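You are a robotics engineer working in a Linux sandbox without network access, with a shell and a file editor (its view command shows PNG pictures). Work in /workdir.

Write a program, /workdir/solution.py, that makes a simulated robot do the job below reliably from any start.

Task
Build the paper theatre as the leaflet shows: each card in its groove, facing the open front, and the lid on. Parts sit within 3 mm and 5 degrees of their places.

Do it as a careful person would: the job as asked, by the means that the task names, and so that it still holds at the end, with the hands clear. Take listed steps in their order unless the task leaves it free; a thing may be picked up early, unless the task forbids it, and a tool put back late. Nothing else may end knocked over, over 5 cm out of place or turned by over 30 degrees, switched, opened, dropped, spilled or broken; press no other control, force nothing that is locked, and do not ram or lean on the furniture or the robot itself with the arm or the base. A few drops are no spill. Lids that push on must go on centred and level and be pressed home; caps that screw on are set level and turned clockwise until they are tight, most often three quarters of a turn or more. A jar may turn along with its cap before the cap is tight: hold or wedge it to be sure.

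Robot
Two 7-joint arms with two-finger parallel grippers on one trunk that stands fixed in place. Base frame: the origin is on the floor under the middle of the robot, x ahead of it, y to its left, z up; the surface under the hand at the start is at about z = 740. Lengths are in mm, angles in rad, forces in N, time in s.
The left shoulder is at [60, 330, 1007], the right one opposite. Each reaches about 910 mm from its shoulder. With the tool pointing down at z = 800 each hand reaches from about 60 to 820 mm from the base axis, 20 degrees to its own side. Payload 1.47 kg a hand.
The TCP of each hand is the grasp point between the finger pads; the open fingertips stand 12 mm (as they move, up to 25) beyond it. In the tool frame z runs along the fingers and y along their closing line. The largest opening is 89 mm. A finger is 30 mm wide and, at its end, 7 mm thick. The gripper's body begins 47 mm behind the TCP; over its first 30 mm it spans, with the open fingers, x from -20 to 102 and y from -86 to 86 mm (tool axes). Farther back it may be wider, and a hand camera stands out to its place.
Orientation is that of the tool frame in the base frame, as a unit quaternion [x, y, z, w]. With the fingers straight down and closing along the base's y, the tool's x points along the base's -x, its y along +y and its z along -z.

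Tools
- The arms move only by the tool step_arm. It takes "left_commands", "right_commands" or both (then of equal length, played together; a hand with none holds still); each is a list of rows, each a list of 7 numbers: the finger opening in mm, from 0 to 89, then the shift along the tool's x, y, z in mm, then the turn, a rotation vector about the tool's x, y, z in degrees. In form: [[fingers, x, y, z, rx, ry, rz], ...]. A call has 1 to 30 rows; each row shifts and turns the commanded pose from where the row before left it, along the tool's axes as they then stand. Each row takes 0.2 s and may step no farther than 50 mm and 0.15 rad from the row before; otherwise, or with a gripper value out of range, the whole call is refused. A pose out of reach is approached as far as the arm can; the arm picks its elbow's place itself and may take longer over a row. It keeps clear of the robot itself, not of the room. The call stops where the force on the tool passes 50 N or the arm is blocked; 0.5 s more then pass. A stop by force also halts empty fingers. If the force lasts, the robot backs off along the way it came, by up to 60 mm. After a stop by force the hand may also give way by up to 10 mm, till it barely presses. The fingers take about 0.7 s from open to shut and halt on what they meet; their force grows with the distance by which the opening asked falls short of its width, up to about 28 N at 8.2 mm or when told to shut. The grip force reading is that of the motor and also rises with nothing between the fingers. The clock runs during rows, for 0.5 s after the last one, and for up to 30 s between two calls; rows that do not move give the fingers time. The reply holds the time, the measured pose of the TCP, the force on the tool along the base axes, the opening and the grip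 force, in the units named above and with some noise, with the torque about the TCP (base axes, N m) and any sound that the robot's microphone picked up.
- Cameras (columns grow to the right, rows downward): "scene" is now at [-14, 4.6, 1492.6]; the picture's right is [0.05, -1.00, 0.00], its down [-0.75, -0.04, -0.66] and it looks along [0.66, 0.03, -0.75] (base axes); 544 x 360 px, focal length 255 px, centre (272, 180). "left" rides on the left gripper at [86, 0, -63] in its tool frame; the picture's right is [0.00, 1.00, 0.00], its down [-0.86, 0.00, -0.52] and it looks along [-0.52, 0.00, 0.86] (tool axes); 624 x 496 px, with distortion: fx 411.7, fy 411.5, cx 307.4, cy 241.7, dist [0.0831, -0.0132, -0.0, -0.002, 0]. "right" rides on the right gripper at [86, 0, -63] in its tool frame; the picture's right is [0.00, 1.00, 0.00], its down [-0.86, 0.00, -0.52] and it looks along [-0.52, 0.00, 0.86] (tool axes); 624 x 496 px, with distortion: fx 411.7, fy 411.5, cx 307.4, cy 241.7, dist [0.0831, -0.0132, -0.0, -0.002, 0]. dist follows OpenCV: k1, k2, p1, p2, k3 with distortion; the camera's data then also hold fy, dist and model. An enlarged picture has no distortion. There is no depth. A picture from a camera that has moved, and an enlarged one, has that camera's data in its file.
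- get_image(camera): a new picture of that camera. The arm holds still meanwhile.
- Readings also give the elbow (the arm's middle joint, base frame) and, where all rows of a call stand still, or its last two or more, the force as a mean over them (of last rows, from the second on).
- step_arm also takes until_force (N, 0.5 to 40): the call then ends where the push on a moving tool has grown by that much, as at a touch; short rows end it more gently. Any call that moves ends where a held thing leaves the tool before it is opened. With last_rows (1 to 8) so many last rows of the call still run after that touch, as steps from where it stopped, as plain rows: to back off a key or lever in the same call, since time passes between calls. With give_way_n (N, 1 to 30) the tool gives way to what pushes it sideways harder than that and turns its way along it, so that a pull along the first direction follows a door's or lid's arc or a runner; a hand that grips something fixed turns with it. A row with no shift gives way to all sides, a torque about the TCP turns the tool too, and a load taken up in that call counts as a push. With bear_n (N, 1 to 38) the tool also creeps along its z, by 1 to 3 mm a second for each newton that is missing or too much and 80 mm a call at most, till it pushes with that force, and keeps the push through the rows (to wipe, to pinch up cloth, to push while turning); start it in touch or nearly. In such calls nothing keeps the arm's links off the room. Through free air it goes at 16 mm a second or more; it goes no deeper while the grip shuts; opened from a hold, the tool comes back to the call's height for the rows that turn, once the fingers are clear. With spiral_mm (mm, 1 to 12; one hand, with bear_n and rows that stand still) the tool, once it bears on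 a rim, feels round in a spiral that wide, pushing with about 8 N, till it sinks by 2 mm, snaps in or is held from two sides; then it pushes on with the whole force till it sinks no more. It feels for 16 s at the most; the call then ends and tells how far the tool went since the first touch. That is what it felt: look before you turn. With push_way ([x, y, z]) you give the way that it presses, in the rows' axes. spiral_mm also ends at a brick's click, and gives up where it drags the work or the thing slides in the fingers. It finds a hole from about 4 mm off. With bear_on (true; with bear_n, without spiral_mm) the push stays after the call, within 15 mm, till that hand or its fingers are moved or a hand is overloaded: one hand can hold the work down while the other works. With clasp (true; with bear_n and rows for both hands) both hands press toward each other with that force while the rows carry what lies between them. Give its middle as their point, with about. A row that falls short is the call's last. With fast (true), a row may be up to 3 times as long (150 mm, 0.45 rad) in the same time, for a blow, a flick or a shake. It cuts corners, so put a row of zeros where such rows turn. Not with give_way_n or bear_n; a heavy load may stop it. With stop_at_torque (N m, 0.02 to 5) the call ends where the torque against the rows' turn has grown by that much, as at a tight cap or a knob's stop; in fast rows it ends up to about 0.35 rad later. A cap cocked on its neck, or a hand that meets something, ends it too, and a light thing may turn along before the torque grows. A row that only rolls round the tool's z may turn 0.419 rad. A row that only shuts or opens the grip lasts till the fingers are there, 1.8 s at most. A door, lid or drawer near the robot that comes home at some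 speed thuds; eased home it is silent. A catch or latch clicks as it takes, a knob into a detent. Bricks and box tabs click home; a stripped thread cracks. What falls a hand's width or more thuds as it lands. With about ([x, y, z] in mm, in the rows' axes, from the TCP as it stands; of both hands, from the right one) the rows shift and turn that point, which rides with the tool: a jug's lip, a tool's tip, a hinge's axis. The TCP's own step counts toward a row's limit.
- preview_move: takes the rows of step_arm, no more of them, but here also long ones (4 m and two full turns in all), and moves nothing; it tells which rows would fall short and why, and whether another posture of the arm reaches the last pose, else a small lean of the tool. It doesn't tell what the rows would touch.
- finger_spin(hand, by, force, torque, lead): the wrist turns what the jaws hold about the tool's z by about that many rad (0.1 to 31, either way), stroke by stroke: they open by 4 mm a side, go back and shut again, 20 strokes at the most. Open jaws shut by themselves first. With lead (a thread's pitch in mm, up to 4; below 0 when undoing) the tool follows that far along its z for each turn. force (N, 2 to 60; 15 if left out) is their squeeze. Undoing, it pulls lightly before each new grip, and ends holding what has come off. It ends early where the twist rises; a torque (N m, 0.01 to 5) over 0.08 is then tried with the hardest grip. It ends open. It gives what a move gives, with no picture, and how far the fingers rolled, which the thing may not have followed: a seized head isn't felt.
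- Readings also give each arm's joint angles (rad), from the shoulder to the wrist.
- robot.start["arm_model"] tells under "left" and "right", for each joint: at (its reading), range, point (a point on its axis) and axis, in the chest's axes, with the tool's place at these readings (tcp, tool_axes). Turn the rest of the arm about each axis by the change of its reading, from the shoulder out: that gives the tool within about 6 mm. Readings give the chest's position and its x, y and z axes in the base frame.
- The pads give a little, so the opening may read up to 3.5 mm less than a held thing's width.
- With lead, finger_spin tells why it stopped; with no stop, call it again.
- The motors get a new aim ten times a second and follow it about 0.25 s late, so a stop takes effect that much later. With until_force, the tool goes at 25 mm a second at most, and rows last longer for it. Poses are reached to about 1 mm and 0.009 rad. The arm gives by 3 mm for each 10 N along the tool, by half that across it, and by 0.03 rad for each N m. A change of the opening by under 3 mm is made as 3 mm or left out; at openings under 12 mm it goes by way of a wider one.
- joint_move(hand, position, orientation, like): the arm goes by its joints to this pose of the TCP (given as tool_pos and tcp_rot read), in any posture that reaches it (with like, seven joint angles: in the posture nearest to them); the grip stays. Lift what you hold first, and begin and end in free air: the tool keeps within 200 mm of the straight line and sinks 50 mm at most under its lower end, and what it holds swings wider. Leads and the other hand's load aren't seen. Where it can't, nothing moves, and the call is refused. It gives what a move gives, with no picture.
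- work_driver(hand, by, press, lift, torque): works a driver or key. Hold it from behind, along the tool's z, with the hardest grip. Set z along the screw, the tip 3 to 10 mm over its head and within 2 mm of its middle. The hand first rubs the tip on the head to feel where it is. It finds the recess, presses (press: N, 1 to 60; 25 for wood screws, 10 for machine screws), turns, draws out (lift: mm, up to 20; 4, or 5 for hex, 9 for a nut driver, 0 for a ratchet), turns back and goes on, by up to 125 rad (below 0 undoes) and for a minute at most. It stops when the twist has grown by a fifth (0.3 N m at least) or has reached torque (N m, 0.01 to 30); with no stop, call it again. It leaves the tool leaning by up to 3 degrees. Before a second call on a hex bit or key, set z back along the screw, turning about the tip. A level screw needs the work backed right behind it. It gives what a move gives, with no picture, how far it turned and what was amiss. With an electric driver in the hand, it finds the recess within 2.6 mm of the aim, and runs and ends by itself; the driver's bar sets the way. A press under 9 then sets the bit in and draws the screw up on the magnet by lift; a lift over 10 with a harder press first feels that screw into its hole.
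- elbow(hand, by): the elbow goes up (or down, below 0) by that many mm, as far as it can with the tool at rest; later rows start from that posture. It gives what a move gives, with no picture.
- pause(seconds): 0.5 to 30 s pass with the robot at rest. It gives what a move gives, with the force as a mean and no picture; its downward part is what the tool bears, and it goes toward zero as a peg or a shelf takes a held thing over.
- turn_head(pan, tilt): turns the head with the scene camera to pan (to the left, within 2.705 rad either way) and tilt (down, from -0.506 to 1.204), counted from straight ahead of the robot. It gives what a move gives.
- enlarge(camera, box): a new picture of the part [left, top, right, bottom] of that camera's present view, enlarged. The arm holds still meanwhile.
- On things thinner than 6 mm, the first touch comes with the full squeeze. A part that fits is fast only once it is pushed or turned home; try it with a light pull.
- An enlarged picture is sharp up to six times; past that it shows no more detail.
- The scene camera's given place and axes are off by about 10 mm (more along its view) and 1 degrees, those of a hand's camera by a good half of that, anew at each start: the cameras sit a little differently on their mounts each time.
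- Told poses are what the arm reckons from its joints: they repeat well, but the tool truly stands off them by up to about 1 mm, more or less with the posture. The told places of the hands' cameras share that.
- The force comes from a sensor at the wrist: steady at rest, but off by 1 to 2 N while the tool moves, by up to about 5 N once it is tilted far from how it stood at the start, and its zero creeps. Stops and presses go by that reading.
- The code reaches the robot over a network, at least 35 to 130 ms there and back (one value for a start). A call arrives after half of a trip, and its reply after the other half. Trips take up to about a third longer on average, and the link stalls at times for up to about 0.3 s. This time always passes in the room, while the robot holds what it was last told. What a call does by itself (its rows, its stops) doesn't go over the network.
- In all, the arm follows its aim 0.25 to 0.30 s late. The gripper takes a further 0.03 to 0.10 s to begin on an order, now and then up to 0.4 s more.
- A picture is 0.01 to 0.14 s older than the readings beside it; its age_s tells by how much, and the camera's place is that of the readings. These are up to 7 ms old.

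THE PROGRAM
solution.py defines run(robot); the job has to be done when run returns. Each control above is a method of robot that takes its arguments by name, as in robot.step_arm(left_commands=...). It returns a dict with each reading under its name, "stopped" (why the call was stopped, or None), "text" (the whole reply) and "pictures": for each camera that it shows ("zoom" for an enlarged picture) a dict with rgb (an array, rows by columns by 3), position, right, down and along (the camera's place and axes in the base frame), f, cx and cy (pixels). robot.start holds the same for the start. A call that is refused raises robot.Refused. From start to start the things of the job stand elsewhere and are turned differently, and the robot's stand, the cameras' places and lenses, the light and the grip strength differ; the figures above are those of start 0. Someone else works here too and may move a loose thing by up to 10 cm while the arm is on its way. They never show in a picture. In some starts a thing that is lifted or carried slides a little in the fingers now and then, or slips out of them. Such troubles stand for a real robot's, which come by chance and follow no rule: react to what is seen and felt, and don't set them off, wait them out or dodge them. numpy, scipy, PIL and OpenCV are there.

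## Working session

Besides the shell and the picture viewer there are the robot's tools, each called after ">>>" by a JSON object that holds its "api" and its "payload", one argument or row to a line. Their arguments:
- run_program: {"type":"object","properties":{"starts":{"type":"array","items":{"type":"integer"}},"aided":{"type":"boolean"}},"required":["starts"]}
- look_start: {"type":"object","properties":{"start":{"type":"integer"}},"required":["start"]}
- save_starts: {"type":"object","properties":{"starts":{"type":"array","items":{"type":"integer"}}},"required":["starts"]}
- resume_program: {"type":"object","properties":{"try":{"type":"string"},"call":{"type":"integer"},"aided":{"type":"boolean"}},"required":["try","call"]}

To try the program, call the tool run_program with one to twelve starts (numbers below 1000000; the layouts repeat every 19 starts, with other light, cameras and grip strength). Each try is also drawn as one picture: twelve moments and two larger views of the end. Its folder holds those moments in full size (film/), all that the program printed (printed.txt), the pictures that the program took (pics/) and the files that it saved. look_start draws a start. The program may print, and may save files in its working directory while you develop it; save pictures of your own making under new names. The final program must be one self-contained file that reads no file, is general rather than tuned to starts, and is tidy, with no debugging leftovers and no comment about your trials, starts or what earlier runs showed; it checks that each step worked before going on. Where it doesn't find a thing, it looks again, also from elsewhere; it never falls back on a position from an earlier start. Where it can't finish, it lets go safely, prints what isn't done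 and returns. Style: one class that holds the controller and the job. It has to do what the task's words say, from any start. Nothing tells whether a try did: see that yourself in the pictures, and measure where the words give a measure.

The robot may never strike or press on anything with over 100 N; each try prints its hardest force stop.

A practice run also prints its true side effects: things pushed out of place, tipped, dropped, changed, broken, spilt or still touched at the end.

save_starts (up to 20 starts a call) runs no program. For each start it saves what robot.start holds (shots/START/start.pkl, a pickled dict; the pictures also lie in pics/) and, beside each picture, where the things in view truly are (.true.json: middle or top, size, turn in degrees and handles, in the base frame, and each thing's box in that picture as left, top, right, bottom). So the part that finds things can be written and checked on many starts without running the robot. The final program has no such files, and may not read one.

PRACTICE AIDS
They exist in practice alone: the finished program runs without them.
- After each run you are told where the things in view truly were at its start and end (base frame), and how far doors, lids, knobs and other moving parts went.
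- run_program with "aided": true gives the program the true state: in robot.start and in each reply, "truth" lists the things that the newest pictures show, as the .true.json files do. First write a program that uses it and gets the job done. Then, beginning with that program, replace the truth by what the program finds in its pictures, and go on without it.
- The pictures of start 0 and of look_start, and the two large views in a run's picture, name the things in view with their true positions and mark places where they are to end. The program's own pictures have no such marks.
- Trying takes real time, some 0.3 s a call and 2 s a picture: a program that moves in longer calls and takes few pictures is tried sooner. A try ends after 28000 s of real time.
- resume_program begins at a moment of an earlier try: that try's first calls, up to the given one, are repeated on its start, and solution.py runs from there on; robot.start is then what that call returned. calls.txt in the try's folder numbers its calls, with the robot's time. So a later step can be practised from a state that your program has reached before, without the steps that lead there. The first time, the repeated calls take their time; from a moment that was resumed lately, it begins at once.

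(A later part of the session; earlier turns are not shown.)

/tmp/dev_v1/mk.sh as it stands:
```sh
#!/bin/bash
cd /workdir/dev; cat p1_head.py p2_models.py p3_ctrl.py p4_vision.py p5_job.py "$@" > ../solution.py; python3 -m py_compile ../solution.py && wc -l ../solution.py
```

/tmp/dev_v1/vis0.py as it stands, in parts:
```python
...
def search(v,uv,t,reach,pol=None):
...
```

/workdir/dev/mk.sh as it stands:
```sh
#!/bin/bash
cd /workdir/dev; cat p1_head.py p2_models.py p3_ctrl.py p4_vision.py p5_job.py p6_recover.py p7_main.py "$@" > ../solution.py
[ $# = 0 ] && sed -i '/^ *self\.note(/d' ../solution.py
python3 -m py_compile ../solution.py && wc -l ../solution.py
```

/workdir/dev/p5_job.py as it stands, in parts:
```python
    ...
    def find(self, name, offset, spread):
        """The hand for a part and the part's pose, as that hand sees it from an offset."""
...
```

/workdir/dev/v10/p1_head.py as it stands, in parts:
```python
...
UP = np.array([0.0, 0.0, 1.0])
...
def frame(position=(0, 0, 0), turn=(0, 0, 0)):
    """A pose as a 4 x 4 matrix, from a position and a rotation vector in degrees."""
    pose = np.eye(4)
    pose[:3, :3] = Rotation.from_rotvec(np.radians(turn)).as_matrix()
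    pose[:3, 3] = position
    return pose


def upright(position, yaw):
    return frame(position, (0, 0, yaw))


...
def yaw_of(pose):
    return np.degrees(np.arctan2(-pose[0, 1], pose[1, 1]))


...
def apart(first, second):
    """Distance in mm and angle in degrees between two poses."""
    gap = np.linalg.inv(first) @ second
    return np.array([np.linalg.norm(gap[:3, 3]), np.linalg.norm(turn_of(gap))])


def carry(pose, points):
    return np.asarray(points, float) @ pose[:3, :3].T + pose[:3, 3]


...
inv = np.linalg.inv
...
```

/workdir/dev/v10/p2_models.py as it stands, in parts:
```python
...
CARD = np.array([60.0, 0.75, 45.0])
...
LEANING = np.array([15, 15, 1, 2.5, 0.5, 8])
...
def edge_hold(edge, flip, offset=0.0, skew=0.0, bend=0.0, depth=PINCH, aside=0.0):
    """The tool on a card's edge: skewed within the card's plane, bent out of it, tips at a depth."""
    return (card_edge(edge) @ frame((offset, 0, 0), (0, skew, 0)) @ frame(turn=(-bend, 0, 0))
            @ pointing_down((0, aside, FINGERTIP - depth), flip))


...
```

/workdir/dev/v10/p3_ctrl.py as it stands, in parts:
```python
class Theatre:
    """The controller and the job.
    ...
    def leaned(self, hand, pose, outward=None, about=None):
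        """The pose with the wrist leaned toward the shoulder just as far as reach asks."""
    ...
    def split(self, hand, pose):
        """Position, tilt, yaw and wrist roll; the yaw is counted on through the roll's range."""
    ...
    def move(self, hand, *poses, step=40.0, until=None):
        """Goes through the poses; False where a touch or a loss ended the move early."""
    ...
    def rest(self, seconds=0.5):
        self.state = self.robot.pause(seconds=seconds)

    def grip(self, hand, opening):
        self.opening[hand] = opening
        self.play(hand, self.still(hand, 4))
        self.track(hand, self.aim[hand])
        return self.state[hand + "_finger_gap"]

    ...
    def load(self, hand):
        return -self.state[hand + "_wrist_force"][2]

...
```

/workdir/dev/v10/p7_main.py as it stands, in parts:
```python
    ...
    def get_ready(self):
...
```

>>> {"api": "run_program", "payload": {
  "starts": [612,613,614,615,616,617,618,619,620,621,622,623]
}}

```text
start 612: the program ran to its end; ended at 394 s after 200 calls; force stops 0; side effects: none; picture: runs/091_start612/film.png
truly, at the start (base frame, mm): theatre case middle [640.0, 72.0, 791.0], turned 116.0 degrees; sky card middle [693.0, -284.0, 791.0], turned -97.0 degrees; mountain card middle [571.0, 312.0, 791.0], turned -92.0 degrees; pine card middle [657.0, 449.0, 791.0], turned -92.0 degrees; cottage card middle [598.0, -277.0, 791.0], turned -97.0 degrees; orchard card middle [502.0, 456.0, 791.0], turned -92.0 degrees; fence card middle [660.0, -144.0, 791.0], turned -97.0 degrees; arch card middle [729.0, 306.0, 791.0], turned -92.0 degrees; theatre lid middle [516.0, -136.0, 763.0], turned -97.0 degrees; paper theatre parts board middle [589.0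, -200.0, 749.0], turned -97.0 degrees; paper theatre parts board middle [616.0, 381.0, 749.0], turned -92.0 degrees
truly, at the end (base frame, mm): theatre case middle [440.0, 59.0, 791.0], turned -90.0 degrees; sky card middle [482.0, 59.0, 797.0], turned -90.0 degrees; mountain card middle [467.0, 59.0, 797.0], turned -90.0 degrees; pine card middle [451.0, 59.0, 797.0], turned -90.0 degrees; cottage card middle [437.0, 59.0, 797.0], turned -90.0 degrees; orchard card middle [421.0, 59.0, 797.0], turned -90.0 degrees; fence card middle [407.0, 58.0, 797.0], turned -90.0 degrees; arch card middle [392.0, 59.0, 797.0], turned -90.0 degrees; theatre lid middle [440.0, 59.0, 852.0], turned -90.0 degrees; paper theatre parts board middle [615.0, 381.0, 749.0], turned -92.0 degrees; paper theatre parts board middle [588.0, -200.0, 749.0], turned -97.0 degrees
The theatre is built.

start 613: the program ran to its end; ended at 400 s after 200 calls; force stops 0; side effects: none; picture: runs/091_start613/film.png
truly, at the start (base frame, mm): theatre case middle [712.0, 101.0, 791.0], turned 119.0 degrees; sky card middle [825.0, -277.0, 791.0], turned -83.0 degrees; mountain card middle [660.0, 320.0, 791.0], turned -93.0 degrees; pine card middle [747.0, 455.0, 791.0], turned -93.0 degrees; cottage card middle [732.0, -294.0, 791.0], turned -83.0 degrees; orchard card middle [592.0, 464.0, 791.0], turned -93.0 degrees; fence card middle [758.0, -149.0, 791.0], turned -83.0 degrees; arch card middle [818.0, 311.0, 791.0], turned -93.0 degrees; theatre lid middle [617.0, -178.0, 763.0], turned -83.0 degrees
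truly, at the end (base frame, mm): theatre case middle [450.0, 29.0, 791.0], turned -90.0 degrees; sky card middle [493.0, 30.0, 797.0], turned -90.0 degrees; mountain card middle [477.0, 30.0, 797.0], turned -90.0 degrees; pine card middle [463.0, 29.0, 797.0], turned -90.0 degrees; cottage card middle [448.0, 30.0, 797.0], turned -90.0 degrees; orchard card middle [432.0, 30.0, 797.0], turned -90.0 degrees; fence card middle [417.0, 29.0, 797.0], turned -90.0 degrees; arch card middle [402.0, 29.0, 797.0], turned -90.0 degrees; theatre lid middle [451.0, 29.0, 852.0], turned -90.0 degrees; paper theatre parts board middle [702.0, 387.0, 749.0], turned -93.0 degrees; paper theatre parts board middle [703.0, -222.0, 749.0], turned -82.0 degrees
The theatre is built.

start 614: the program ran to its end; ended at 438 s after 215 calls; force stops 0; side effects: none; picture: runs/091_start614/film.png
truly, at the start (base frame, mm): theatre case middle [608.0, 122.0, 791.0], turned 88.0 degrees; sky card middle [705.0, -291.0, 791.0], turned -90.0 degrees; mountain card middle [563.0, 312.0, 791.0], turned -90.0 degrees; pine card middle [642.0, 453.0, 791.0], turned -90.0 degrees; cottage card middle [610.0, -296.0, 791.0], turned -90.0 degrees; orchard card middle [487.0, 452.0, 791.0], turned -90.0 degrees; fence card middle [656.0, -156.0, 791.0], turned -90.0 degrees; arch card middle [721.0, 313.0, 791.0], turned -90.0 degrees; theatre lid middle [512.0, -166.0, 763.0], turned -90.0 degrees; paper theatre parts board middle [604.0, 382.0, 749.0], turned -90.0 degrees; paper theatre parts board middle [592.0, -221.0, 749.0], turned -90.0 degrees
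truly, at the end (base frame, mm): theatre case middle [450.0, 30.0, 791.0], turned -89.0 degrees; sky card middle [492.0, 31.0, 797.0], turned -89.0 degrees; mountain card middle [477.0, 30.0, 797.0], turned -89.0 degrees; pine card middle [462.0, 30.0, 797.0], turned -90.0 degrees; cottage card middle [447.0, 30.0, 797.0], turned -89.0 degrees; orchard card middle [432.0, 29.0, 797.0], turned -90.0 degrees; fence card middle [417.0, 30.0, 797.0], turned -89.0 degrees; arch card middle [402.0, 29.0, 797.0], turned -89.0 degrees; theatre lid middle [450.0, 31.0, 852.0], turned -89.0 degrees; paper theatre parts board middle [604.0, 382.0, 749.0], turned -90.0 degrees; paper theatre parts board middle [591.0, -221.0, 749.0], turned -90.0 degrees
Trying again, as the lid was missed.
The theatre is built.

start 615: the program ran to its end; ended at 389 s after 198 calls; force stops 0; side effects: none; picture: runs/091_start615/film.png
truly, at the start (base frame, mm): theatre case middle [649.0, 111.0, 791.0], turned -41.0 degrees; sky card middle [712.0, -306.0, 791.0], turned -101.0 degrees; mountain card middle [615.0, 307.0, 791.0], turned -91.0 degrees; pine card middle [698.0, 445.0, 791.0], turned -91.0 degrees; cottage card middle [618.0, -292.0, 791.0], turned -101.0 degrees; orchard card middle [543.0, 448.0, 791.0], turned -91.0 degrees; fence card middle [690.0, -164.0, 791.0], turned -101.0 degrees; arch card middle [773.0, 304.0, 791.0], turned -91.0 degrees; theatre lid middle [547.0, -146.0, 763.0], turned -101.0 degrees
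truly, at the end (base frame, mm): theatre case middle [441.0, 29.0, 791.0], turned -90.0 degrees; sky card middle [483.0, 29.0, 797.0], turned -90.0 degrees; mountain card middle [468.0, 29.0, 797.0], turned -90.0 degrees; pine card middle [453.0, 29.0, 797.0], turned -90.0 degrees; cottage card middle [438.0, 29.0, 797.0], turned -90.0 degrees; orchard card middle [423.0, 28.0, 797.0], turned -90.0 degrees; fence card middle [408.0, 29.0, 797.0], turned -90.0 degrees; arch card middle [393.0, 29.0, 797.0], turned -90.0 degrees; theatre lid middle [442.0, 29.0, 852.0], turned -90.0 degrees; paper theatre parts board middle [658.0, 376.0, 749.0], turned -91.0 degrees; paper theatre parts board middle [614.0, -215.0, 749.0], turned -101.0 degrees
The theatre is built.

start 616: the program ran to its end; ended at 386 s after 198 calls; force stops 0; side effects: none; picture: runs/091_start616/film.png
truly, at the start (base frame, mm): theatre case middle [589.0, 114.0, 791.0], turned -29.0 degrees; sky card middle [700.0, -297.0, 791.0], turned -97.0 degrees; mountain card middle [560.0, 286.0, 791.0], turned -88.0 degrees; pine card middle [634.0, 429.0, 791.0], turned -88.0 degrees; cottage card middle [605.0, -289.0, 791.0], turned -97.0 degrees; orchard card middle [480.0, 423.0, 791.0], turned -88.0 degrees; fence card middle [668.0, -156.0, 791.0], turned -97.0 degrees; arch card middle [718.0, 292.0, 791.0], turned -88.0 degrees; theatre lid middle [524.0, -148.0, 763.0], turned -97.0 degrees; paper theatre parts board middle [596.0, -213.0, 749.0], turned -97.0 degrees; paper theatre parts board middle [599.0, 358.0, 749.0], turned -88.0 degrees
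truly, at the end (base frame, mm): theatre case middle [450.0, 41.0, 791.0], turned -90.0 degrees; sky card middle [492.0, 41.0, 797.0], turned -90.0 degrees; mountain card middle [477.0, 41.0, 797.0], turned -90.0 degrees; pine card middle [462.0, 42.0, 797.0], turned -90.0 degrees; cottage card middle [447.0, 40.0, 797.0], turned -89.0 degrees; orchard card middle [432.0, 40.0, 797.0], turned -90.0 degrees; fence card middle [417.0, 41.0, 797.0], turned -90.0 degrees; arch card middle [402.0, 41.0, 797.0], turned -90.0 degrees; theatre lid middle [450.0, 40.0, 852.0], turned -90.0 degrees; paper theatre parts board middle [599.0, 358.0, 749.0], turned -88.0 degrees; paper theatre parts board middle [597.0, -213.0, 749.0], turned -97.0 degrees
The theatre is built.

start 617: the program ran to its end; ended at 438 s after 221 calls; force stops 0; side effects: none; picture: runs/091_start617/film.png
truly, at the start (base frame, mm): theatre case middle [650.0, 60.0, 791.0], turned 3.0 degrees; sky card middle [702.0, -240.0, 791.0], turned -68.0 degrees; mountain card middle [561.0, 268.0, 791.0], turned -80.0 degrees; pine card middle [615.0, 419.0, 791.0], turned -80.0 degrees; cottage card middle [616.0, -280.0, 791.0], turned -68.0 degrees; orchard card middle [463.0, 392.0, 791.0], turned -80.0 degrees; fence card middle [606.0, -133.0, 791.0], turned -68.0 degrees; arch card middle [717.0, 295.0, 791.0], turned -80.0 degrees; theatre lid middle [468.0, -212.0, 763.0], turned -64.0 degrees; paper theatre parts board middle [571.0, -217.0, 749.0], turned -68.0 degrees
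truly, at the end (base frame, mm): theatre case middle [450.0, 29.0, 791.0], turned -89.0 degrees; sky card middle [492.0, 29.0, 797.0], turned -89.0 degrees; mountain card middle [477.0, 29.0, 797.0], turned -90.0 degrees; pine card middle [462.0, 29.0, 797.0], turned -89.0 degrees; cottage card middle [447.0, 28.0, 797.0], turned -89.0 degrees; orchard card middle [431.0, 29.0, 797.0], turned -89.0 degrees; fence card middle [417.0, 29.0, 797.0], turned -89.0 degrees; arch card middle [402.0, 29.0, 797.0], turned -89.0 degrees; theatre lid middle [450.0, 29.0, 852.0], turned -89.0 degrees; paper theatre parts board middle [590.0, 344.0, 749.0], turned -80.0 degrees; paper theatre parts board middle [570.0, -218.0, 749.0], turned -68.0 degrees
The theatre is built.

start 618: the program ran to its end; ended at 403 s after 200 calls; force stops 0; side effects: none; picture: runs/091_start618/film.png
truly, at the start (base frame, mm): theatre case middle [688.0, 86.0, 791.0], turned 98.0 degrees; sky card middle [729.0, -320.0, 791.0], turned -93.0 degrees; mountain card middle [607.0, 260.0, 791.0], turned -88.0 degrees; pine card middle [682.0, 402.0, 791.0], turned -88.0 degrees; cottage card middle [634.0, -321.0, 791.0], turned -93.0 degrees; orchard card middle [527.0, 397.0, 791.0], turned -88.0 degrees; fence card middle [686.0, -183.0, 791.0], turned -93.0 degrees; arch card middle [765.0, 265.0, 791.0], turned -88.0 degrees; theatre lid middle [522.0, -187.0, 763.0], turned -66.0 degrees; paper theatre parts board middle [646.0, 331.0, 749.0], turned -88.0 degrees; paper theatre parts board middle [619.0, -245.0, 749.0], turned -93.0 degrees
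truly, at the end (base frame, mm): theatre case middle [449.0, 31.0, 791.0], turned -91.0 degrees; sky card middle [492.0, 30.0, 797.0], turned -91.0 degrees; mountain card middle [476.0, 31.0, 797.0], turned -91.0 degrees; pine card middle [462.0, 30.0, 797.0], turned -91.0 degrees; cottage card middle [447.0, 32.0, 797.0], turned -91.0 degrees; orchard card middle [431.0, 31.0, 797.0], turned -91.0 degrees; fence card middle [416.0, 32.0, 797.0], turned -91.0 degrees; arch card middle [401.0, 32.0, 797.0], turned -91.0 degrees; theatre lid middle [449.0, 32.0, 852.0], turned -91.0 degrees; paper theatre parts board middle [646.0, 331.0, 749.0], turned -88.0 degrees; paper theatre parts board middle [619.0, -245.0, 749.0], turned -93.0 degrees
The theatre is built.

start 619: the program ran to its end; ended at 399 s after 198 calls; force stops 0; side effects: none; picture: runs/091_start619/film.png
truly, at the start (base frame, mm): theatre case middle [579.0, 79.0, 791.0], turned -93.0 degrees; sky card middle [722.0, -256.0, 791.0], turned -90.0 degrees; mountain card middle [561.0, 280.0, 791.0], turned -85.0 degrees; pine card middle [628.0, 426.0, 791.0], turned -85.0 degrees; cottage card middle [627.0, -260.0, 791.0], turned -90.0 degrees; orchard card middle [474.0, 413.0, 791.0], turned -85.0 degrees; fence card middle [672.0, -121.0, 791.0], turned -90.0 degrees; arch card middle [718.0, 294.0, 791.0], turned -85.0 degrees; theatre lid middle [529.0, -130.0, 763.0], turned -90.0 degrees; paper theatre parts board middle [608.0, -185.0, 749.0], turned -90.0 degrees; paper theatre parts board middle [596.0, 353.0, 749.0], turned -85.0 degrees
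truly, at the end (base frame, mm): theatre case middle [440.0, 49.0, 791.0], turned -90.0 degrees; sky card middle [482.0, 49.0, 797.0], turned -90.0 degrees; mountain card middle [467.0, 49.0, 797.0], turned -90.0 degrees; pine card middle [452.0, 49.0, 797.0], turned -90.0 degrees; cottage card middle [437.0, 48.0, 797.0], turned -90.0 degrees; orchard card middle [422.0, 49.0, 797.0], turned -90.0 degrees; fence card middle [407.0, 49.0, 797.0], turned -90.0 degrees; arch card middle [392.0, 49.0, 797.0], turned -90.0 degrees; theatre lid middle [440.0, 48.0, 852.0], turned -90.0 degrees; paper theatre parts board middle [596.0, 353.0, 749.0], turned -85.0 degrees; paper theatre parts board middle [608.0, -185.0, 749.0], turned -90.0 degrees
The theatre is built.

start 620: the program ran to its end; ended at 446 s after 221 calls; force stops 0; side effects: none; picture: runs/091_start620/film.png
truly, at the start (base frame, mm): theatre case middle [606.0, 139.0, 791.0], turned -87.0 degrees; sky card middle [708.0, -189.0, 791.0], turned -89.0 degrees; mountain card middle [571.0, 417.0, 791.0], turned -93.0 degrees; pine card middle [658.0, 553.0, 791.0], turned -93.0 degrees; cottage card middle [613.0, -196.0, 791.0], turned -89.0 degrees; orchard card middle [503.0, 560.0, 791.0], turned -93.0 degrees; fence card middle [655.0, -55.0, 791.0], turned -89.0 degrees; arch card middle [729.0, 409.0, 791.0], turned -93.0 degrees; theatre lid middle [509.0, -51.0, 763.0], turned -104.0 degrees
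truly, at the end (base frame, mm): theatre case middle [450.0, 123.0, 791.0], turned -90.0 degrees; sky card middle [492.0, 123.0, 797.0], turned -91.0 degrees; mountain card middle [477.0, 123.0, 797.0], turned -90.0 degrees; pine card middle [462.0, 123.0, 797.0], turned -90.0 degrees; cottage card middle [447.0, 123.0, 797.0], turned -90.0 degrees; orchard card middle [432.0, 123.0, 797.0], turned -90.0 degrees; fence card middle [417.0, 123.0, 797.0], turned -90.0 degrees; arch card middle [402.0, 123.0, 797.0], turned -90.0 degrees; theatre lid middle [450.0, 124.0, 852.0], turned -90.0 degrees; paper theatre parts board middle [616.0, 485.0, 749.0], turned -93.0 degrees
The theatre is built.

start 621: the program ran to its end; ended at 396 s after 200 calls; force stops 0; side effects: none; picture: runs/091_start621/film.png
truly, at the start (base frame, mm): theatre case middle [707.0, 52.0, 791.0], turned 20.0 degrees; sky card middle [753.0, -347.0, 791.0], turned -97.0 degrees; mountain card middle [618.0, 260.0, 791.0], turned -91.0 degrees; pine card middle [700.0, 399.0, 791.0], turned -91.0 degrees; cottage card middle [658.0, -340.0, 791.0], turned -97.0 degrees; orchard card middle [545.0, 401.0, 791.0], turned -91.0 degrees; fence card middle [720.0, -207.0, 791.0], turned -97.0 degrees; arch card middle [776.0, 257.0, 791.0], turned -91.0 degrees; theatre lid middle [577.0, -199.0, 763.0], turned -97.0 degrees
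truly, at the end (base frame, mm): theatre case middle [450.0, 30.0, 791.0], turned -90.0 degrees; sky card middle [492.0, 30.0, 797.0], turned -90.0 degrees; mountain card middle [477.0, 31.0, 797.0], turned -90.0 degrees; pine card middle [462.0, 31.0, 797.0], turned -90.0 degrees; cottage card middle [447.0, 31.0, 797.0], turned -90.0 degrees; orchard card middle [432.0, 31.0, 797.0], turned -90.0 degrees; fence card middle [417.0, 30.0, 797.0], turned -90.0 degrees; arch card middle [402.0, 30.0, 797.0], turned -90.0 degrees; theatre lid middle [451.0, 30.0, 852.0], turned -90.0 degrees; paper theatre parts board middle [660.0, 329.0, 749.0], turned -91.0 degrees; paper theatre parts board middle [649.0, -264.0, 749.0], turned -97.0 degrees
The theatre is built.

start 622: the program ran to its end; ended at 409 s after 212 calls; force stops 0; side effects: none; picture: runs/091_start622/film.png
truly, at the start (base frame, mm): theatre case middle [706.0, 27.0, 791.0], turned -24.0 degrees; sky card middle [789.0, -358.0, 791.0], turned -84.0 degrees; mountain card middle [673.0, 213.0, 791.0], turned -91.0 degrees; pine card middle [755.0, 352.0, 791.0], turned -91.0 degrees; cottage card middle [695.0, -372.0, 791.0], turned -84.0 degrees; orchard card middle [600.0, 354.0, 791.0], turned -91.0 degrees; fence card middle [726.0, -228.0, 791.0], turned -84.0 degrees; arch card middle [831.0, 212.0, 791.0], turned -91.0 degrees; theatre lid middle [594.0, -263.0, 763.0], turned -176.0 degrees; paper theatre parts board middle [715.0, 283.0, 749.0], turned -91.0 degrees; paper theatre parts board middle [669.0, -300.0, 749.0], turned -84.0 degrees
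truly, at the end (base frame, mm): theatre case middle [448.0, 29.0, 791.0], turned -90.0 degrees; sky card middle [490.0, 30.0, 797.0], turned -90.0 degrees; mountain card middle [475.0, 29.0, 797.0], turned -89.0 degrees; pine card middle [460.0, 30.0, 797.0], turned -90.0 degrees; cottage card middle [445.0, 30.0, 797.0], turned -90.0 degrees; orchard card middle [430.0, 29.0, 797.0], turned -90.0 degrees; fence card middle [415.0, 29.0, 797.0], turned -89.0 degrees; arch card middle [400.0, 29.0, 797.0], turned -90.0 degrees; theatre lid middle [448.0, 30.0, 852.0], turned -90.0 degrees; paper theatre parts board middle [669.0, -300.0, 749.0], turned -84.0 degrees; paper theatre parts board middle [711.0, 281.0, 749.0], turned -90.0 degrees
The theatre is built.

start 623: the program ran to its end; ended at 400 s after 198 calls; force stops 0; side effects: none; picture: runs/091_start623/film.png
truly, at the start (base frame, mm): theatre case middle [666.0, 2.0, 791.0], turned 69.0 degrees; sky card middle [735.0, -326.0, 791.0], turned -78.0 degrees; mountain card middle [614.0, 227.0, 791.0], turned -85.0 degrees; pine card middle [681.0, 373.0, 791.0], turned -85.0 degrees; cottage card middle [643.0, -352.0, 791.0], turned -78.0 degrees; orchard card middle [527.0, 360.0, 791.0], turned -85.0 degrees; fence card middle [657.0, -205.0, 791.0], turned -78.0 degrees; arch card middle [771.0, 240.0, 791.0], turned -85.0 degrees; theatre lid middle [519.0, -246.0, 763.0], turned -78.0 degrees; paper theatre parts board middle [649.0, 300.0, 749.0], turned -85.0 degrees; paper theatre parts board middle [609.0, -282.0, 749.0], turned -78.0 degrees
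truly, at the end (base frame, mm): theatre case middle [450.0, 29.0, 791.0], turned -90.0 degrees; sky card middle [492.0, 29.0, 797.0], turned -90.0 degrees; mountain card middle [477.0, 29.0, 797.0], turned -90.0 degrees; pine card middle [462.0, 28.0, 797.0], turned -90.0 degrees; cottage card middle [447.0, 29.0, 797.0], turned -90.0 degrees; orchard card middle [432.0, 29.0, 797.0], turned -90.0 degrees; fence card middle [417.0, 29.0, 797.0], turned -90.0 degrees; arch card middle [402.0, 28.0, 797.0], turned -90.0 degrees; theatre lid middle [450.0, 29.0, 852.0], turned -90.0 degrees; paper theatre parts board middle [649.0, 300.0, 749.0], turned -85.0 degrees; paper theatre parts board middle [609.0, -282.0, 749.0], turned -78.0 degrees
The theatre is built.
```

```bash
cd /workdir/dev; sed -n 1,215p p2_models.py
```

```text
# The kit, in mm. Every part's x runs along its width, y to its back and z up.
# The case's origin is under its middle, a card's in its middle, the lid's on its top face.
ORDER = ["sky", "mountain", "pine", "cottage", "orchard", "fence", "arch"]
CASE_X, CASE_Y, CASE_Z = 68.6, 55.95, 102.7
WALL_X, WALL_Y, RIB_X, FLOOR = 60.85, 50.1, 56.15, 12.0
GROOVES = [42.0 - 15.0 * i for i in range(7)]
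CARD = np.array([60.0, 0.75, 45.0])
LID_X, LID_Y, LID_PLATE, LID_HEIGHT, KNOB = 72.5, 59.7, 4.0, 12.0, 22.0
LID_PLAY = 0.8
LID_HOME = frame(UP * (CASE_Z + LID_PLATE))
PAPER_X, PAPER_Y = 66.5, 53.7
ROSES = [(-50, 31), (10, 42), (-21, -15), (-46, -27), (-6, -33), (23, -23), (22, -38),
         (44, -34), (51, -15)]
BOARD_X, BOARD_Y, BOARD, STAND = 140.0, 150.0, 6.0, 12.0
STANDS = {"big set": {"mountain": (70, -42), "pine": (-70, 39), "orchard": (-70, -116), "arch": (70, 116)},
          "small set": {"sky": (70, 114), "cottage": (75, 19), "fence": (-65, 64)}}
FINGERTIP, PINCH, DEEP = 25.0, 20.0, 10.0
PUSH_GAP, SLACK = 40.0, 5.0
TRAVEL = TABLE + 235.0

# The floor plan on which grasps and slides are tried, and the robot's own body in it.
PLAN_LOW, PLAN_SIZE, CELL = np.array([-200.0, -800.0]), (650, 950), 2.0
BODY = [((-300, -485, 0), (185, 485, TABLE + 25)), ((-300, -480, 0), (10, 480, 1500)),
        ((0, 230, 0), (160, 430, 1100)), ((0, -430, 0), (160, -230, 1100))]

# What tells a card's top and front: a colour, places (x, z) that have it, places that lack it.
MARKS = {"sky": ("fence", [(26, 20), (29, 15), (-38, 22), (-24, 14), (45, 26)], [(-26, -20), (38, -22)]),
         "mountain": ("mountain", [(-22, 1), (-18, 4), (-14, 7)], [(22, 4), (17, 6), (-30, 22), (25, 22)]),
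         "pine": ("pine", [(-13, -14), (-13, -8), (45, -14), (45, -5)], [(13, -14), (-45, -12), (13, 26)]),
         "cottage": ("fence", [(0, -17), (19, -17), (9, -17), (9, -23), (9, -4)], [(-19, -17), (-9, -19), (19, 17)]),
         "orchard": ("orchard", [(-30, 14), (-33, 8), (-33, 20), (48, -26), (37, -27)],
                     [(30, 14), (33, 8), (30, -13), (33, -8), (-30, -14), (-33, -8)]),
         "fence": ("fence", [(-20, -28), (-14, -28)], [(20, -28), (14, -28), (20, 28), (-14, 28)]),
         "arch": ("rose", [(-46, 31), (46, 31), (-36, 36), (36, 36)], [(-46, -31), (46, -31)])}

# Colours as (log red/green, log blue/green).
COLOURS = {"sky": (-0.31, 0.55), "mountain": (0.32, 0.55), "pine": (-0.85, -0.01),
           "cottage": (1.2, 0.23), "orchard": (-0.51, -0.45), "fence": (0.2, -1.07),
           "rose": (1.05, 0.2), "wood": (0.15, -0.27)}

# How far a pose may be off, in its own axes: three shifts in mm and three turns in degrees.
FIXED = np.full(6, 1e-3)
STANDING = np.array([15, 15, 0.4, 0.2, 0.2, 8])
ROUGH = np.array([15, 15, 8, 1.5, 1.5, 8])
LEANING = np.array([15, 15, 1, 2.5, 0.5, 8])
PINCHED = np.array([5, 1, 5, 1, 4, 1])
SLOTTED = np.array([0.05, 0.2, 5, 0.1, 1, 0.1])
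FALLEN = np.array([6, 6, 6, 6, 6, 6])
BY_KNOB = np.array([4, 4, 5, 4, 4, 5])
UNKNOWN_MOUNT = np.array([8, 8, 10, 0.8, 0.8, 0.8])
KNOWN_MOUNT = np.array([3, 3, 3, 0.3, 0.3, 0.3])


def line(start, end, count):
    return np.linspace(start, end, 2 * count + 1)[1::2]


def edge_model(edges, **rest):
    """Samples edges given as (start, end, samples, way to the side with more of the tone)."""
    points = np.vstack([line(a, b, count) for a, b, count, _ in edges])
    counts = [edge[2] for edge in edges]
    along = np.repeat([np.subtract(b, a) / norm(np.subtract(b, a)) for a, b, _, _ in edges], counts, 0)
    toward = np.repeat([np.zeros(3) if edge[3] is None else edge[3] for edge in edges], counts, 0)
    return {"points": points, "along": along, "toward": toward, "channels": np.eye(3), **rest}


def case_model():
    x, y, z = CASE_X, CASE_Y, CASE_Z
    edges = [((-x, y, z), (x, y, z), 14, None), ((-WALL_X, WALL_Y, z), (WALL_X, WALL_Y, z), 14, None),
             ((-x, y, 0), (x, y, 0), 10, None), ((-x, -y, 0), (x, -y, 0), 10, None),
             ((-RIB_X, -y, FLOOR), (RIB_X, -y, FLOOR), 8, None),
             ((-RIB_X, WALL_Y, FLOOR), (RIB_X, WALL_Y, FLOOR), 6, None)]
    boxes = [((-x, WALL_Y, 0), (x, y, z)), ((-x, -y, 0), (x, y, FLOOR))]
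    fine, rib_top, taper = [], z - 0.8, z - 6.0
    for s in (-1, 1):
        edges += [((s * x, -y, z), (s * x, y, z), 14, None), ((s * x, -y, 0), (s * x, y, 0), 10, None),
                  ((s * WALL_X, -y, z), (s * WALL_X, WALL_Y, z), 14, None),
                  ((s * x, -y, 0), (s * x, -y, z), 10, None), ((s * x, y, 0), (s * x, y, z), 10, None),
                  ((s * RIB_X, -y, FLOOR), (s * RIB_X, -y, taper), 8, None),
                  ((s * x, -y, z), (s * WALL_X, -y, z), 2, None)]
        boxes += [np.sort([(s * WALL_X, -y, 0), (s * x, y, z)], 0),
                  np.sort([(s * RIB_X, -y, 0), (s * x, y, taper)], 0)]
        for groove in GROOVES:
            for e in (-1, 1):
                slot, mouth = groove + 1.23 * e, groove + 3.26 * e
                edges.append(((s * RIB_X, slot, FLOOR), (s * RIB_X, slot, taper), 3, (0, e, 0)))
                fine.append(((s * RIB_X, mouth, rib_top), (s * WALL_X, mouth, rib_top), 1, (0, e, 0)))
            if groove != GROOVES[-1]:
                fine.append(((s * RIB_X, groove - 4, rib_top), (s * RIB_X, groove - 11, rib_top), 1, None))
    model = edge_model(edges + fine, boxes=boxes, tone="light", full=0.35)
    model["bold"] = np.abs(model["toward"]).sum(1) == 0
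    return model


def slab_model(half, middle, counts, outward, **rest):
    """A box that shows by its outline; outward is 1 where the tone lies outside it, else -1."""
    edges, faces = [], []
    for axis, count in enumerate(counts):
        along, first, second = np.roll(np.eye(3), -axis, 0)
        for a, b in ((-1, -1), (-1, 1), (1, -1), (1, 1)):
            out = a * first + b * second
            edges.append((middle + (out - along) * half, middle + (out + along) * half, count, out * outward))
            faces += [(a * first, b * second)] * count
    return edge_model(edges, faces=np.array(faces), **rest)


def rectangle(x, y, count):
    corners = [(-x, -y, 0), (x, -y, 0), (x, y, 0), (-x, y, 0)]
    return np.vstack([line(corners[i - 1], corners[i], count) for i in range(4)])


def board_model(stands):
    half = np.array([BOARD_X, BOARD_Y, BOARD / 2])
    middles = [np.array([x, y, BOARD + STAND / 2]) for x, y in stands.values()]
    boxes = [(UP * half - half, UP * half + half)] + [(m - (31, 9, STAND / 2), m + (31, 9, STAND / 2)) for m in middles]
    probes = [("wood", rectangle(BOARD_X + 12, BOARD_Y + 12, 10), 1.0),
              ("wood", rectangle(BOARD_X - 12, BOARD_Y - 12, 10), -1.0)]
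    return slab_model(half, UP * half, (24, 24, 1), 1, boxes=boxes, tone="wood", probes=probes, full=0.7)


def card_model(name, in_stand):
    bars = [line((-58, 0, 39), (58, 0, 39), 10)]
    around = [line((-58, 0, 53), (58, 0, 53), 10)]
    for s in (-1, 1):
        bars += [line((s * 56, 0, -44), (s * 56, 0, 36), 8), line((s * 36, 0, -41), (s * 58, 0, -41), 2)]
        around += [line((s * 67, 0, -40), (s * 67, 0, 45), 8), line((s * 36, 0, -53), (s * 58, 0, -53), 2)]
    window = np.vstack([line((-42, 0, z), (42, 0, z), 6) for z in (-15, 0, 15)])
    probes = [(name, np.vstack(bars), 1.0), (name, np.vstack(around), -0.7)]
    if name == "sky":
        probes = [(name, np.vstack(bars + [window]), 1.0), (name, np.vstack(around), -1.0)]
    if name == "arch":
        probes = [(name, np.vstack(bars), 1.3), (name, np.vstack(around), -0.65), (name, window, -0.65),
                  ("rose", np.array([(-46, 0, 32), (46, 0, 32)]), 0.4)]
    boxes = [(-CARD, CARD)]
    if in_stand:
        boxes.append(((-31, -9, -46), (31, 9, -33)))
        probes += [("wood", line((-28, -7, -35), (28, -7, -35), 6), 0.5),
                   ("wood", line((-28, -26, -45), (28, -26, -45), 6), -0.5)]
    return slab_model(CARD, 0, (14, 1, 12), -1, boxes=boxes, tone=name, probes=probes,
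                      full=0.9 if in_stand else 0.55)


def lid_model():
    edges = []
    for s in (-1, 1):
        edges += [((s * PAPER_X, -PAPER_Y, 0), (s * PAPER_X, PAPER_Y, 0), 24, (s, 0, 0)),
                  ((-PAPER_X, s * PAPER_Y, 0), (PAPER_X, s * PAPER_Y, 0), 28, (0, s, 0))]
    roses = np.c_[ROSES, np.zeros(len(ROSES))]
    bare = np.array([(-25, 35, 0), (-25, 15, 0), (30, 20, 0), (50, 35, 0), (50, 12, 0), (-52, 2, 0)])
    rim = np.vstack([line(a, b, 5) for a, b, _, _ in edges])
    probes = [("rose", roses, 1.0), ("rose", bare, -1.0),
              ("wood", rim * 1.05, 0.3), ("wood", rim * 0.93, -0.3)]
    boxes = [((-LID_X, -LID_Y, -LID_HEIGHT), (LID_X, LID_Y, 0)), ((-12, -12, 0), (12, 12, KNOB + 1))]
    return edge_model(edges, boxes=boxes, tone="warm", probes=probes, full=1.05,
                      channels=np.array([[1.0], [0.0], [-1.0]]))


def fingertip(opening):
    """How far the fingertips stand beyond the tool's point."""
    return FINGERTIP - 0.0021 * (opening - 15.0) ** 2


def gripper_boxes(opening):
    half, tip = opening / 2, fingertip(opening)
    boxes = [((-40, -45, -200), (40, 45, -47))]
    for s in (-1, 1):
        boxes += [np.sort([(-17, s * half, -50), (17, s * (half + 9), tip + 1)], 0),
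                  np.sort([(-17, s * half, -50), (17, s * (half + 18), tip - 14)], 0),
                  np.sort([(-19, s * half, -60), (19, s * (half + 30), tip - 40)], 0)]
    return boxes


def project(view, points):
    """Pixels of points given in the camera's frame."""
    depth = np.maximum(points[..., 2], 1.0)
    x, y = points[..., 0] / depth, points[..., 1] / depth
    k1, k2, p1, p2, k3 = view["dist"]
    r = np.minimum(x * x + y * y, 2.0)
    gain = 1 + r * (k1 + r * (k2 + r * k3))
    bent = [x * gain + 2 * p1 * x * y + p2 * (r + 2 * x * x), y * gain + p1 * (r + 2 * y * y) + 2 * p2 * x * y]
    return np.stack(bent, -1) * view["focal"] + view["centre"]


def sample(image, pixels):
    grid = pixels.reshape(len(pixels), -1, 2).astype(np.float32)
    values = cv2.remap(image, grid, None, cv2.INTER_LINEAR)
    return values.reshape(pixels.shape[:-1] + image.shape[2:])


def hidden(points, eye, boxes):
    """Which points the boxes hide from the eye."""
    rays = (eye - points)[:, None] + 1e-9
    boxes = np.asarray(boxes, float)
    low = (boxes[:, 0] + 0.25 - points[:, None]) / rays
    high = (boxes[:, 1] - 0.25 - points[:, None]) / rays
    enter, leave = np.minimum(low, high).max(2), np.maximum(low, high).min(2)
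    return ((enter < leave) & (leave > 0) & (enter < 1)).any(1)


def white_balance(view):
    """Gains that give the table's wood its usual colour; None where too little of it shows."""
    table = np.mgrid[300:800:10, -450:650:10, TABLE:TABLE + 1].reshape(3, -1).T
    logs = np.log(sample(view["image"], project(view, carry(inv(view["told"]), table))) + 8)
    casts = (logs - logs[:, [1]] - (0.14, 0, -0.23))[logs[:, 1] > 4.2]
    if len(casts) < 600:
        return None
    alike = norm(casts[::10, None] - casts, axis=2) < 0.05
    common_and_warm = alike.sum(1) * np.exp(casts[::10] @ (1.5, 0, -1.5))
    return np.exp(-np.median(casts[alike[common_and_warm.argmax()]], 0))


def tone(view, name):
    """A picture of how much each pixel has of a colour or quality."""
    if name not in view["tones"]:
        image = view["image"]
```

```bash
cd /workdir/dev; python3 - <<'E'
import glob,re,numpy as np
from scipy.spatial.transform import Rotation as R
from collections import defaultdict
D=defaultdict(list)
for f in glob.glob('/workdir/runs/0[5-9]*/log.txt'):
    for l in open(f):
        m=re.search(r'locate view\d+:(left|right) standing (\w+) -> \[([\d.]+) <(.*)>',l)
        if m and float(m[3])>0.6:
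            v=list(map(float,m[4].split())); r=R.from_rotvec(np.radians(v[3:])).as_matrix()
            D[m[2]].append(np.degrees(np.arcsin(r[2,1])))
for k,v in D.items(): print(k,len(v),np.percentile(v,[0,1,5,25,50,75,95,99,100]).round(1))
E
cat h.py x22.py
```

```text
sky 134 [1.3 1.4 1.5 1.6 1.7 1.8 1.9 2.2 2.2]
mountain 123 [-0.   1.4  1.4  1.6  1.7  1.7  1.8  2.2  2.4]
pine 119 [-0.3 -0.2 -0.   1.6  1.7  1.7  1.9  2.7  2.7]
cottage 118 [-2.9 -2.9 -2.6  1.6  1.8  1.9  2.6  2.8  2.9]
orchard 116 [-0.1 -0.1 -0.1  1.5  1.6  1.7  1.8  2.6  2.7]
fence 111 [-3.  -2.9 -0.7  0.8  1.6  1.8  2.8  2.9  3. ]
arch 107 [-4.2 -4.1 -3.8 -2.9 -2.6 -1.8  0.   3.6  3.7]

import glob
def resumed(robot, name, index):
    d = sorted(glob.glob(f'/workdir/runs/{name}*'))[-1]
    l = pickle.load(open(d + '/views.pkl', 'rb'))[index]
    st = dict(robot.start)
    if 'arm_model' not in st: st['arm_model'] = pickle.load(open('/workdir/shots/0/start.pkl', 'rb'))['arm_model']
    robot.start = st
    t = Theatre(robot); t.mount = dict(l['mount']); t.place = dict(l['place'])
    t.opening = {h: (0.0 if st[h + '_finger_gap'] < 4 else round(st[h + '_finger_gap'])) for h in SIDE}
    t.overview = t.look('scene')
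    return t
def true(t, name):
    for th in t.state.get('truth', []) or []:
        if name in th['name']: return {k: th[k] for k in ('centre', 'yaw', 'tilt', 'foot_top_z') if k in th}
def touch(t, h, x, y, yaw, op, force=3, tilt=(0, 0, 0), z=740, down=6):
    t.opening[h] = op
    tip = 25 - 0.0021 * (op - 15) ** 2
    def at(d): return turned(pointing_down((x, y, z + tip + d), yaw), tilt, (x, y, z + d))
    t.travel(h, at(12 + 0.3 * norm(tilt)))
    t.move(h, at(-down), step=1.5, until=3)
    if force: t.play(h, t.still(h, 5), bear_n=force)
    t.note('touch', op, t.tool(h), t.state[h + '_wrist_force']); t.track(h, t.tool(h))
def up(t, h, name=None):
    t.track(h, t.tool(h)); t.move(h, shifted(t.tool(h), UP * 60))
    if name: t.zoom(t.tool(h)[:3, 3] - UP * 80, 500); t.note(name, true(t, name))
def slide(t, h, shift, force, step=10, parts=2):
    for i in range(parts):
        o = {'bear_n': force} if force else {}
        t.play(h, t.rows(h, [shifted(t.aim[h], np.array(shift) / parts)], step), **o)
        t.aim[h] = shifted(t.aim[h], np.array(shift) / parts); t.track(h, t.aim[h])
        t.note('  slid', t.tool(h)[:3, 3], t.state[h + '_wrist_force'])
def scoop(t, h, near, yaw, L, flip, push, gap=40.0, t0=3.0, t1=20.0, over=0.2, floor=740.0, step=4, shots=()):
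    """near: middle of the near edge; yaw: frame whose +y is the push direction."""
    t.opening[h] = gap
    tip = 25 - 0.0021 * (gap - 15) ** 2
    E = upright((*near, floor), yaw)
    def at(y, z, tilt): return E @ frame((0, y, z), (tilt, 0, 0)) @ pointing_down((0, gap / 2, tip), 180 * flip)
    t.travel(h, at(-8, 12, t0))
    t.move(h, at(-8, -6, t0), step=1.5, until=3)
    t.play(h, t.still(h, 5), bear_n=1.5); t.track(h, t.tool(h))
    P = lambda: carry(inv(E) @ t.tool(h), (0, gap / 2 * (1 if flip else -1), tip))
    t.note('down', P(), t.state[h + '_wrist_force'])
    z0 = P()[2]
    t.play(h, t.rows(h, [at(push, P()[2], t0)], 3), bear_n=1.5); t.track(h, t.tool(h))
    t.note(' push', P(), t.state[h + '_wrist_force']); z0 = P()[2]
    y0 = P()[1]
    way = []
    for a in np.radians(np.arange(2, 41, 2)):
        way.append(at(y0 + L * (1 - np.cos(a)) + over * L * np.sin(a), z0 + L * np.sin(a), t0 + (t1 - t0) * min(a / 0.5, 1)))
    t.move(h, *way, step=step); t.note('arc', P(), t.state[h + '_wrist_force'])
    t.zoom(carry(E, (0, y0 + 45, 40)), 300); t.look(h)
    a = np.radians(90 - t1); y1 = y0 + L + over * L * 0.4
    t.move(h, at(y1 - (L - 20) * np.cos(a) - 10, z0 + (L - 20) * np.sin(a), t1), step=4); t.note('up', P(), t.state[h + '_wrist_force'])
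    t.zoom(carry(E, (0, y0 + 45, 40)), 300); t.look(h)
    t.grip(h, 0.0); t.note('shut', t.state[h + '_wrist_force'])
    t.move(h, shifted(t.tool(h), UP * 40), step=10)
    t.zoom(carry(E, (0, y0 + 45, 40)), 300); t.look(h)
def push(t, h, card, edge, length, radius=None, op=60.0, force=6, step=8, floor=740.0, pitch=2.0):
    """card: flat frame (x width, y toward top); edge: 0..3 quarter turns of the push direction from +x."""
    half = (60, 45)[edge % 2]; t.opening[h] = op; tip = 25 - 0.0021 * (op - 15) ** 2
    F = card @ frame(turn=(0, 0, 90 * edge))
    def moved(s): return F @ (frame((s, 0, 0)) if radius is None or s < 0 else frame((0, radius, 0), (0, 0, np.degrees(s / radius))) @ frame((0, -radius, 0)))
    holds = [frame((-half, 0, 0), (0, pitch, 0)) @ pointing_down((-15, 0, tip), f) for f in (0, 180)]
    hold = min(holds, key=lambda q: max(abs(t.split(h, moved(s) @ q)[1]) for s in (0, length)))
    start = moved(-7) @ hold
    t.travel(h, shifted(start, UP * 12)); t.move(h, shifted(start, UP * -6), step=1.5, until=3)
    t.play(h, t.still(h, 4), bear_n=force); t.track(h, t.tool(h)); dz = t.aim[h][2, 3] - start[2, 3]
    t.note('down', dz, t.state[h + '_wrist_force'])
    t.play(h, t.rows(h, [shifted(moved(s) @ hold, UP * dz) for s in np.linspace(0, length, int(length / step) + 1)], step + 4) + t.still(h), bear_n=force)
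    t.note('pushed', t.state[h + '_wrist_force'], inv(moved(length) @ hold) @ t.tool(h)); t.track(h, t.tool(h))
    t.move(h, t.aim[h] @ frame((0, 0, -3)), shifted(t.aim[h], UP * 120))
    t.look(h)
    return moved(length) @ frame(turn=(0, 0, -90 * edge))
def stock(t, start, name):
    import json
    tr = {}
    for c in ('scene', 'left', 'right'):
        for th in json.load(open(f'/workdir/shots/{start % 19}/pics/000_{c}.true.json'))['things']: tr[th['name'].replace(' card', '').replace('theatre ', '')] = th
    for b, names in STANDS.items():
        n = [n for n in names if n in tr][0]; t.place.setdefault(b, upright((*tr[n]['centre'][:2], TABLE), tr[n]['yaw']) @ frame((-names[n][0], -names[n][1], 0)))
    t.place.setdefault('lid', upright((*tr['lid']['centre'][:2], 758), tr['lid']['yaw']))
    t.waiting = ORDER[ORDER.index(name):]
    for n in ORDER[:ORDER.index(name)]: t.models["case"]["boxes"].append(carry(t.seat(n), [-CARD, CARD]))

def _resume(robot, run, index, name, last=None):
    t = resumed(robot, run, index)
    t.waiting = ORDER[ORDER.index(name):]
    for n in ORDER[:ORDER.index(name)]: t.models["case"]["boxes"].append(carry(t.seat(n), [-CARD, CARD]))
    take = t.take_card
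    def once(n):
        t.take_card = take
        if last: t.last_seen = np.array([*last, TABLE])
        raise RuntimeError('resumed')
    t.take_card = once
    try: t.install_card(name)
    except LookupError as e: print('FAILED', e)
    return t
```

```bash
cd /workdir/dev; cat > x30.py <<'E'
def _run(robot):
    t = Theatre(robot); t.get_ready()
    for name in ("arch", "orchard", "sky", "fence"):
        for lean in (0, -5, 5, -2.5, 2.5):
            try:
                hand, card = t.find("standing " + name, (0, -50, 125), LEANING)
                hold = edge_hold(0, 180 if hand == "left" else 0)
                foot = carry(card, -CARD[2] * UP)
                pose = upright(foot, yaw_of(card)) @ frame(turn=(lean, 0, 0)) @ frame(CARD[2] * UP)
                grasp = t.leaned(hand, pose @ hold, card[:3, 1], foot)
                t.opening[hand] = 30.0 + 2.5 * apart(card @ hold, grasp)[1]
                t.move(hand, t.leaned(hand, grasp @ frame((0, 0, -35))))
                f0 = t.load(hand)
                t.move(hand, grasp, step=5, until=4); f1 = t.load(hand)
                g = t.grip(hand, 0.0); f2 = t.load(hand)
                t.move(hand, t.leaned(hand, grasp @ frame((0, 0, -7))), step=5); f3 = t.load(hand)
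                t.rest(); f4 = t.load(hand)
                t.note('EXP', name, lean, 'seen', np.degrees(np.arcsin(card[2, 1])), 'held', np.degrees(np.arcsin((grasp @ inv(hold))[2, 1])), g, np.array([f1, f2, f3, f4]) - f0)
                t.move(hand, grasp, step=5, until=4); t.grip(hand, 30.0); t.move(hand, t.leaned(hand, grasp @ frame((0, 0, -35))))
            except RuntimeError as e: t.note('EXP', name, e)
E
./mk.sh debug.py x30.py
```

```text
1848 ../solution.py
```

>>> {"api": "run_program", "payload": {
  "starts": [362,375,369],
  "aided": true
}}

```text
start 362: the program ran to its end; ended at 520 s after 284 calls; force stops 0; side effects: none; picture: runs/092_start362/film.png
truly, at the start (base frame, mm): theatre case middle [598.0, 101.0, 791.0], turned -139.0 degrees; sky card middle [670.0, -292.0, 791.0], turned -90.0 degrees; mountain card middle [576.0, 284.0, 791.0], turned -84.0 degrees; pine card middle [642.0, 431.0, 791.0], turned -84.0 degrees; cottage card middle [575.0, -296.0, 791.0], turned -90.0 degrees; orchard card middle [488.0, 416.0, 791.0], turned -84.0 degrees; fence card middle [621.0, -157.0, 791.0], turned -90.0 degrees; arch card middle [734.0, 300.0, 791.0], turned -84.0 degrees; theatre lid middle [478.0, -165.0, 763.0], turned -90.0 degrees; paper theatre parts board middle [611.0, 358.0, 749.0], turned -84.0 degrees
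truly, at the end (base frame, mm): theatre case middle [450.0, 31.0, 791.0], turned -90.0 degrees; sky card middle [673.0, -292.0, 791.0], turned -89.0 degrees; mountain card middle [578.0, 285.0, 791.0], turned -85.0 degrees; pine card middle [642.0, 431.0, 791.0], turned -85.0 degrees; cottage card middle [578.0, -296.0, 791.0], turned -89.0 degrees; orchard card middle [487.0, 417.0, 791.0], turned -85.0 degrees; fence card middle [620.0, -156.0, 791.0], turned -89.0 degrees; arch card middle [728.0, 300.0, 791.0], turned -85.0 degrees; theatre lid middle [477.0, -167.0, 763.0], turned -89.0 degrees; paper theatre parts board middle [557.0, -222.0, 749.0], turned -89.0 degrees; paper theatre parts board middle [610.0, 358.0, 749.0], turned -85.0 degrees; paper theatre leaflet middle [893.0, 24.0, 873.0], turned -91.0 degrees

start 375: the program ran to its end; ended at 528 s after 281 calls; force stops 0; side effects: none; picture: runs/092_start375/film.png
truly, at the start (base frame, mm): theatre case middle [706.0, 27.0, 791.0], turned -24.0 degrees; sky card middle [789.0, -358.0, 791.0], turned -84.0 degrees; mountain card middle [673.0, 213.0, 791.0], turned -91.0 degrees; pine card middle [755.0, 352.0, 791.0], turned -91.0 degrees; cottage card middle [695.0, -372.0, 791.0], turned -84.0 degrees; orchard card middle [600.0, 354.0, 791.0], turned -91.0 degrees; fence card middle [726.0, -228.0, 791.0], turned -84.0 degrees; arch card middle [831.0, 212.0, 791.0], turned -91.0 degrees; theatre lid middle [594.0, -263.0, 763.0], turned -176.0 degrees; paper theatre parts board middle [669.0, -300.0, 749.0], turned -84.0 degrees
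truly, at the end (base frame, mm): theatre case middle [451.0, 30.0, 791.0], turned -90.0 degrees; sky card middle [798.0, -357.0, 791.0], turned -83.0 degrees; mountain card middle [661.0, 224.0, 791.0], turned -92.0 degrees; pine card middle [748.0, 349.0, 791.0], turned -92.0 degrees; cottage card middle [703.0, -370.0, 791.0], turned -83.0 degrees; orchard card middle [590.0, 358.0, 791.0], turned -92.0 degrees; fence card middle [730.0, -227.0, 791.0], turned -83.0 degrees; arch card middle [813.0, 210.0, 791.0], turned -92.0 degrees; theatre lid middle [599.0, -262.0, 763.0], turned -175.0 degrees; paper theatre parts board middle [675.0, -298.0, 749.0], turned -83.0 degrees; paper theatre leaflet middle [991.0, 6.0, 873.0], turned -90.0 degrees; paper theatre parts board middle [704.0, 285.0, 749.0], turned -92.0 degrees

start 369: the program ran to its end; ended at 497 s after 283 calls; force stops 0; side effects: none; picture: runs/092_start369/film.png
truly, at the start (base frame, mm): theatre case middle [589.0, 114.0, 791.0], turned -29.0 degrees; sky card middle [700.0, -297.0, 791.0], turned -97.0 degrees; mountain card middle [560.0, 286.0, 791.0], turned -88.0 degrees; pine card middle [634.0, 429.0, 791.0], turned -88.0 degrees; cottage card middle [605.0, -289.0, 791.0], turned -97.0 degrees; orchard card middle [480.0, 423.0, 791.0], turned -88.0 degrees; fence card middle [668.0, -156.0, 791.0], turned -97.0 degrees; arch card middle [718.0, 292.0, 791.0], turned -88.0 degrees; theatre lid middle [524.0, -148.0, 763.0], turned -97.0 degrees; paper theatre parts board middle [599.0, 358.0, 749.0], turned -88.0 degrees; paper theatre parts board middle [596.0, -213.0, 749.0], turned -97.0 degrees
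truly, at the end (base frame, mm): theatre case middle [452.0, 39.0, 791.0], turned -90.0 degrees; sky card middle [700.0, -297.0, 791.0], turned -97.0 degrees; mountain card middle [565.0, 285.0, 791.0], turned -87.0 degrees; pine card middle [639.0, 429.0, 791.0], turned -87.0 degrees; cottage card middle [604.0, -290.0, 791.0], turned -97.0 degrees; orchard card middle [481.0, 421.0, 791.0], turned -87.0 degrees; fence card middle [664.0, -154.0, 791.0], turned -97.0 degrees; arch card middle [716.0, 291.0, 791.0], turned -87.0 degrees; theatre lid middle [521.0, -148.0, 763.0], turned -97.0 degrees; paper theatre parts board middle [593.0, -213.0, 749.0], turned -97.0 degrees; paper theatre parts board middle [601.0, 357.0, 749.0], turned -87.0 degrees; paper theatre leaflet middle [888.0, 100.0, 873.0], turned -90.0 degrees
```

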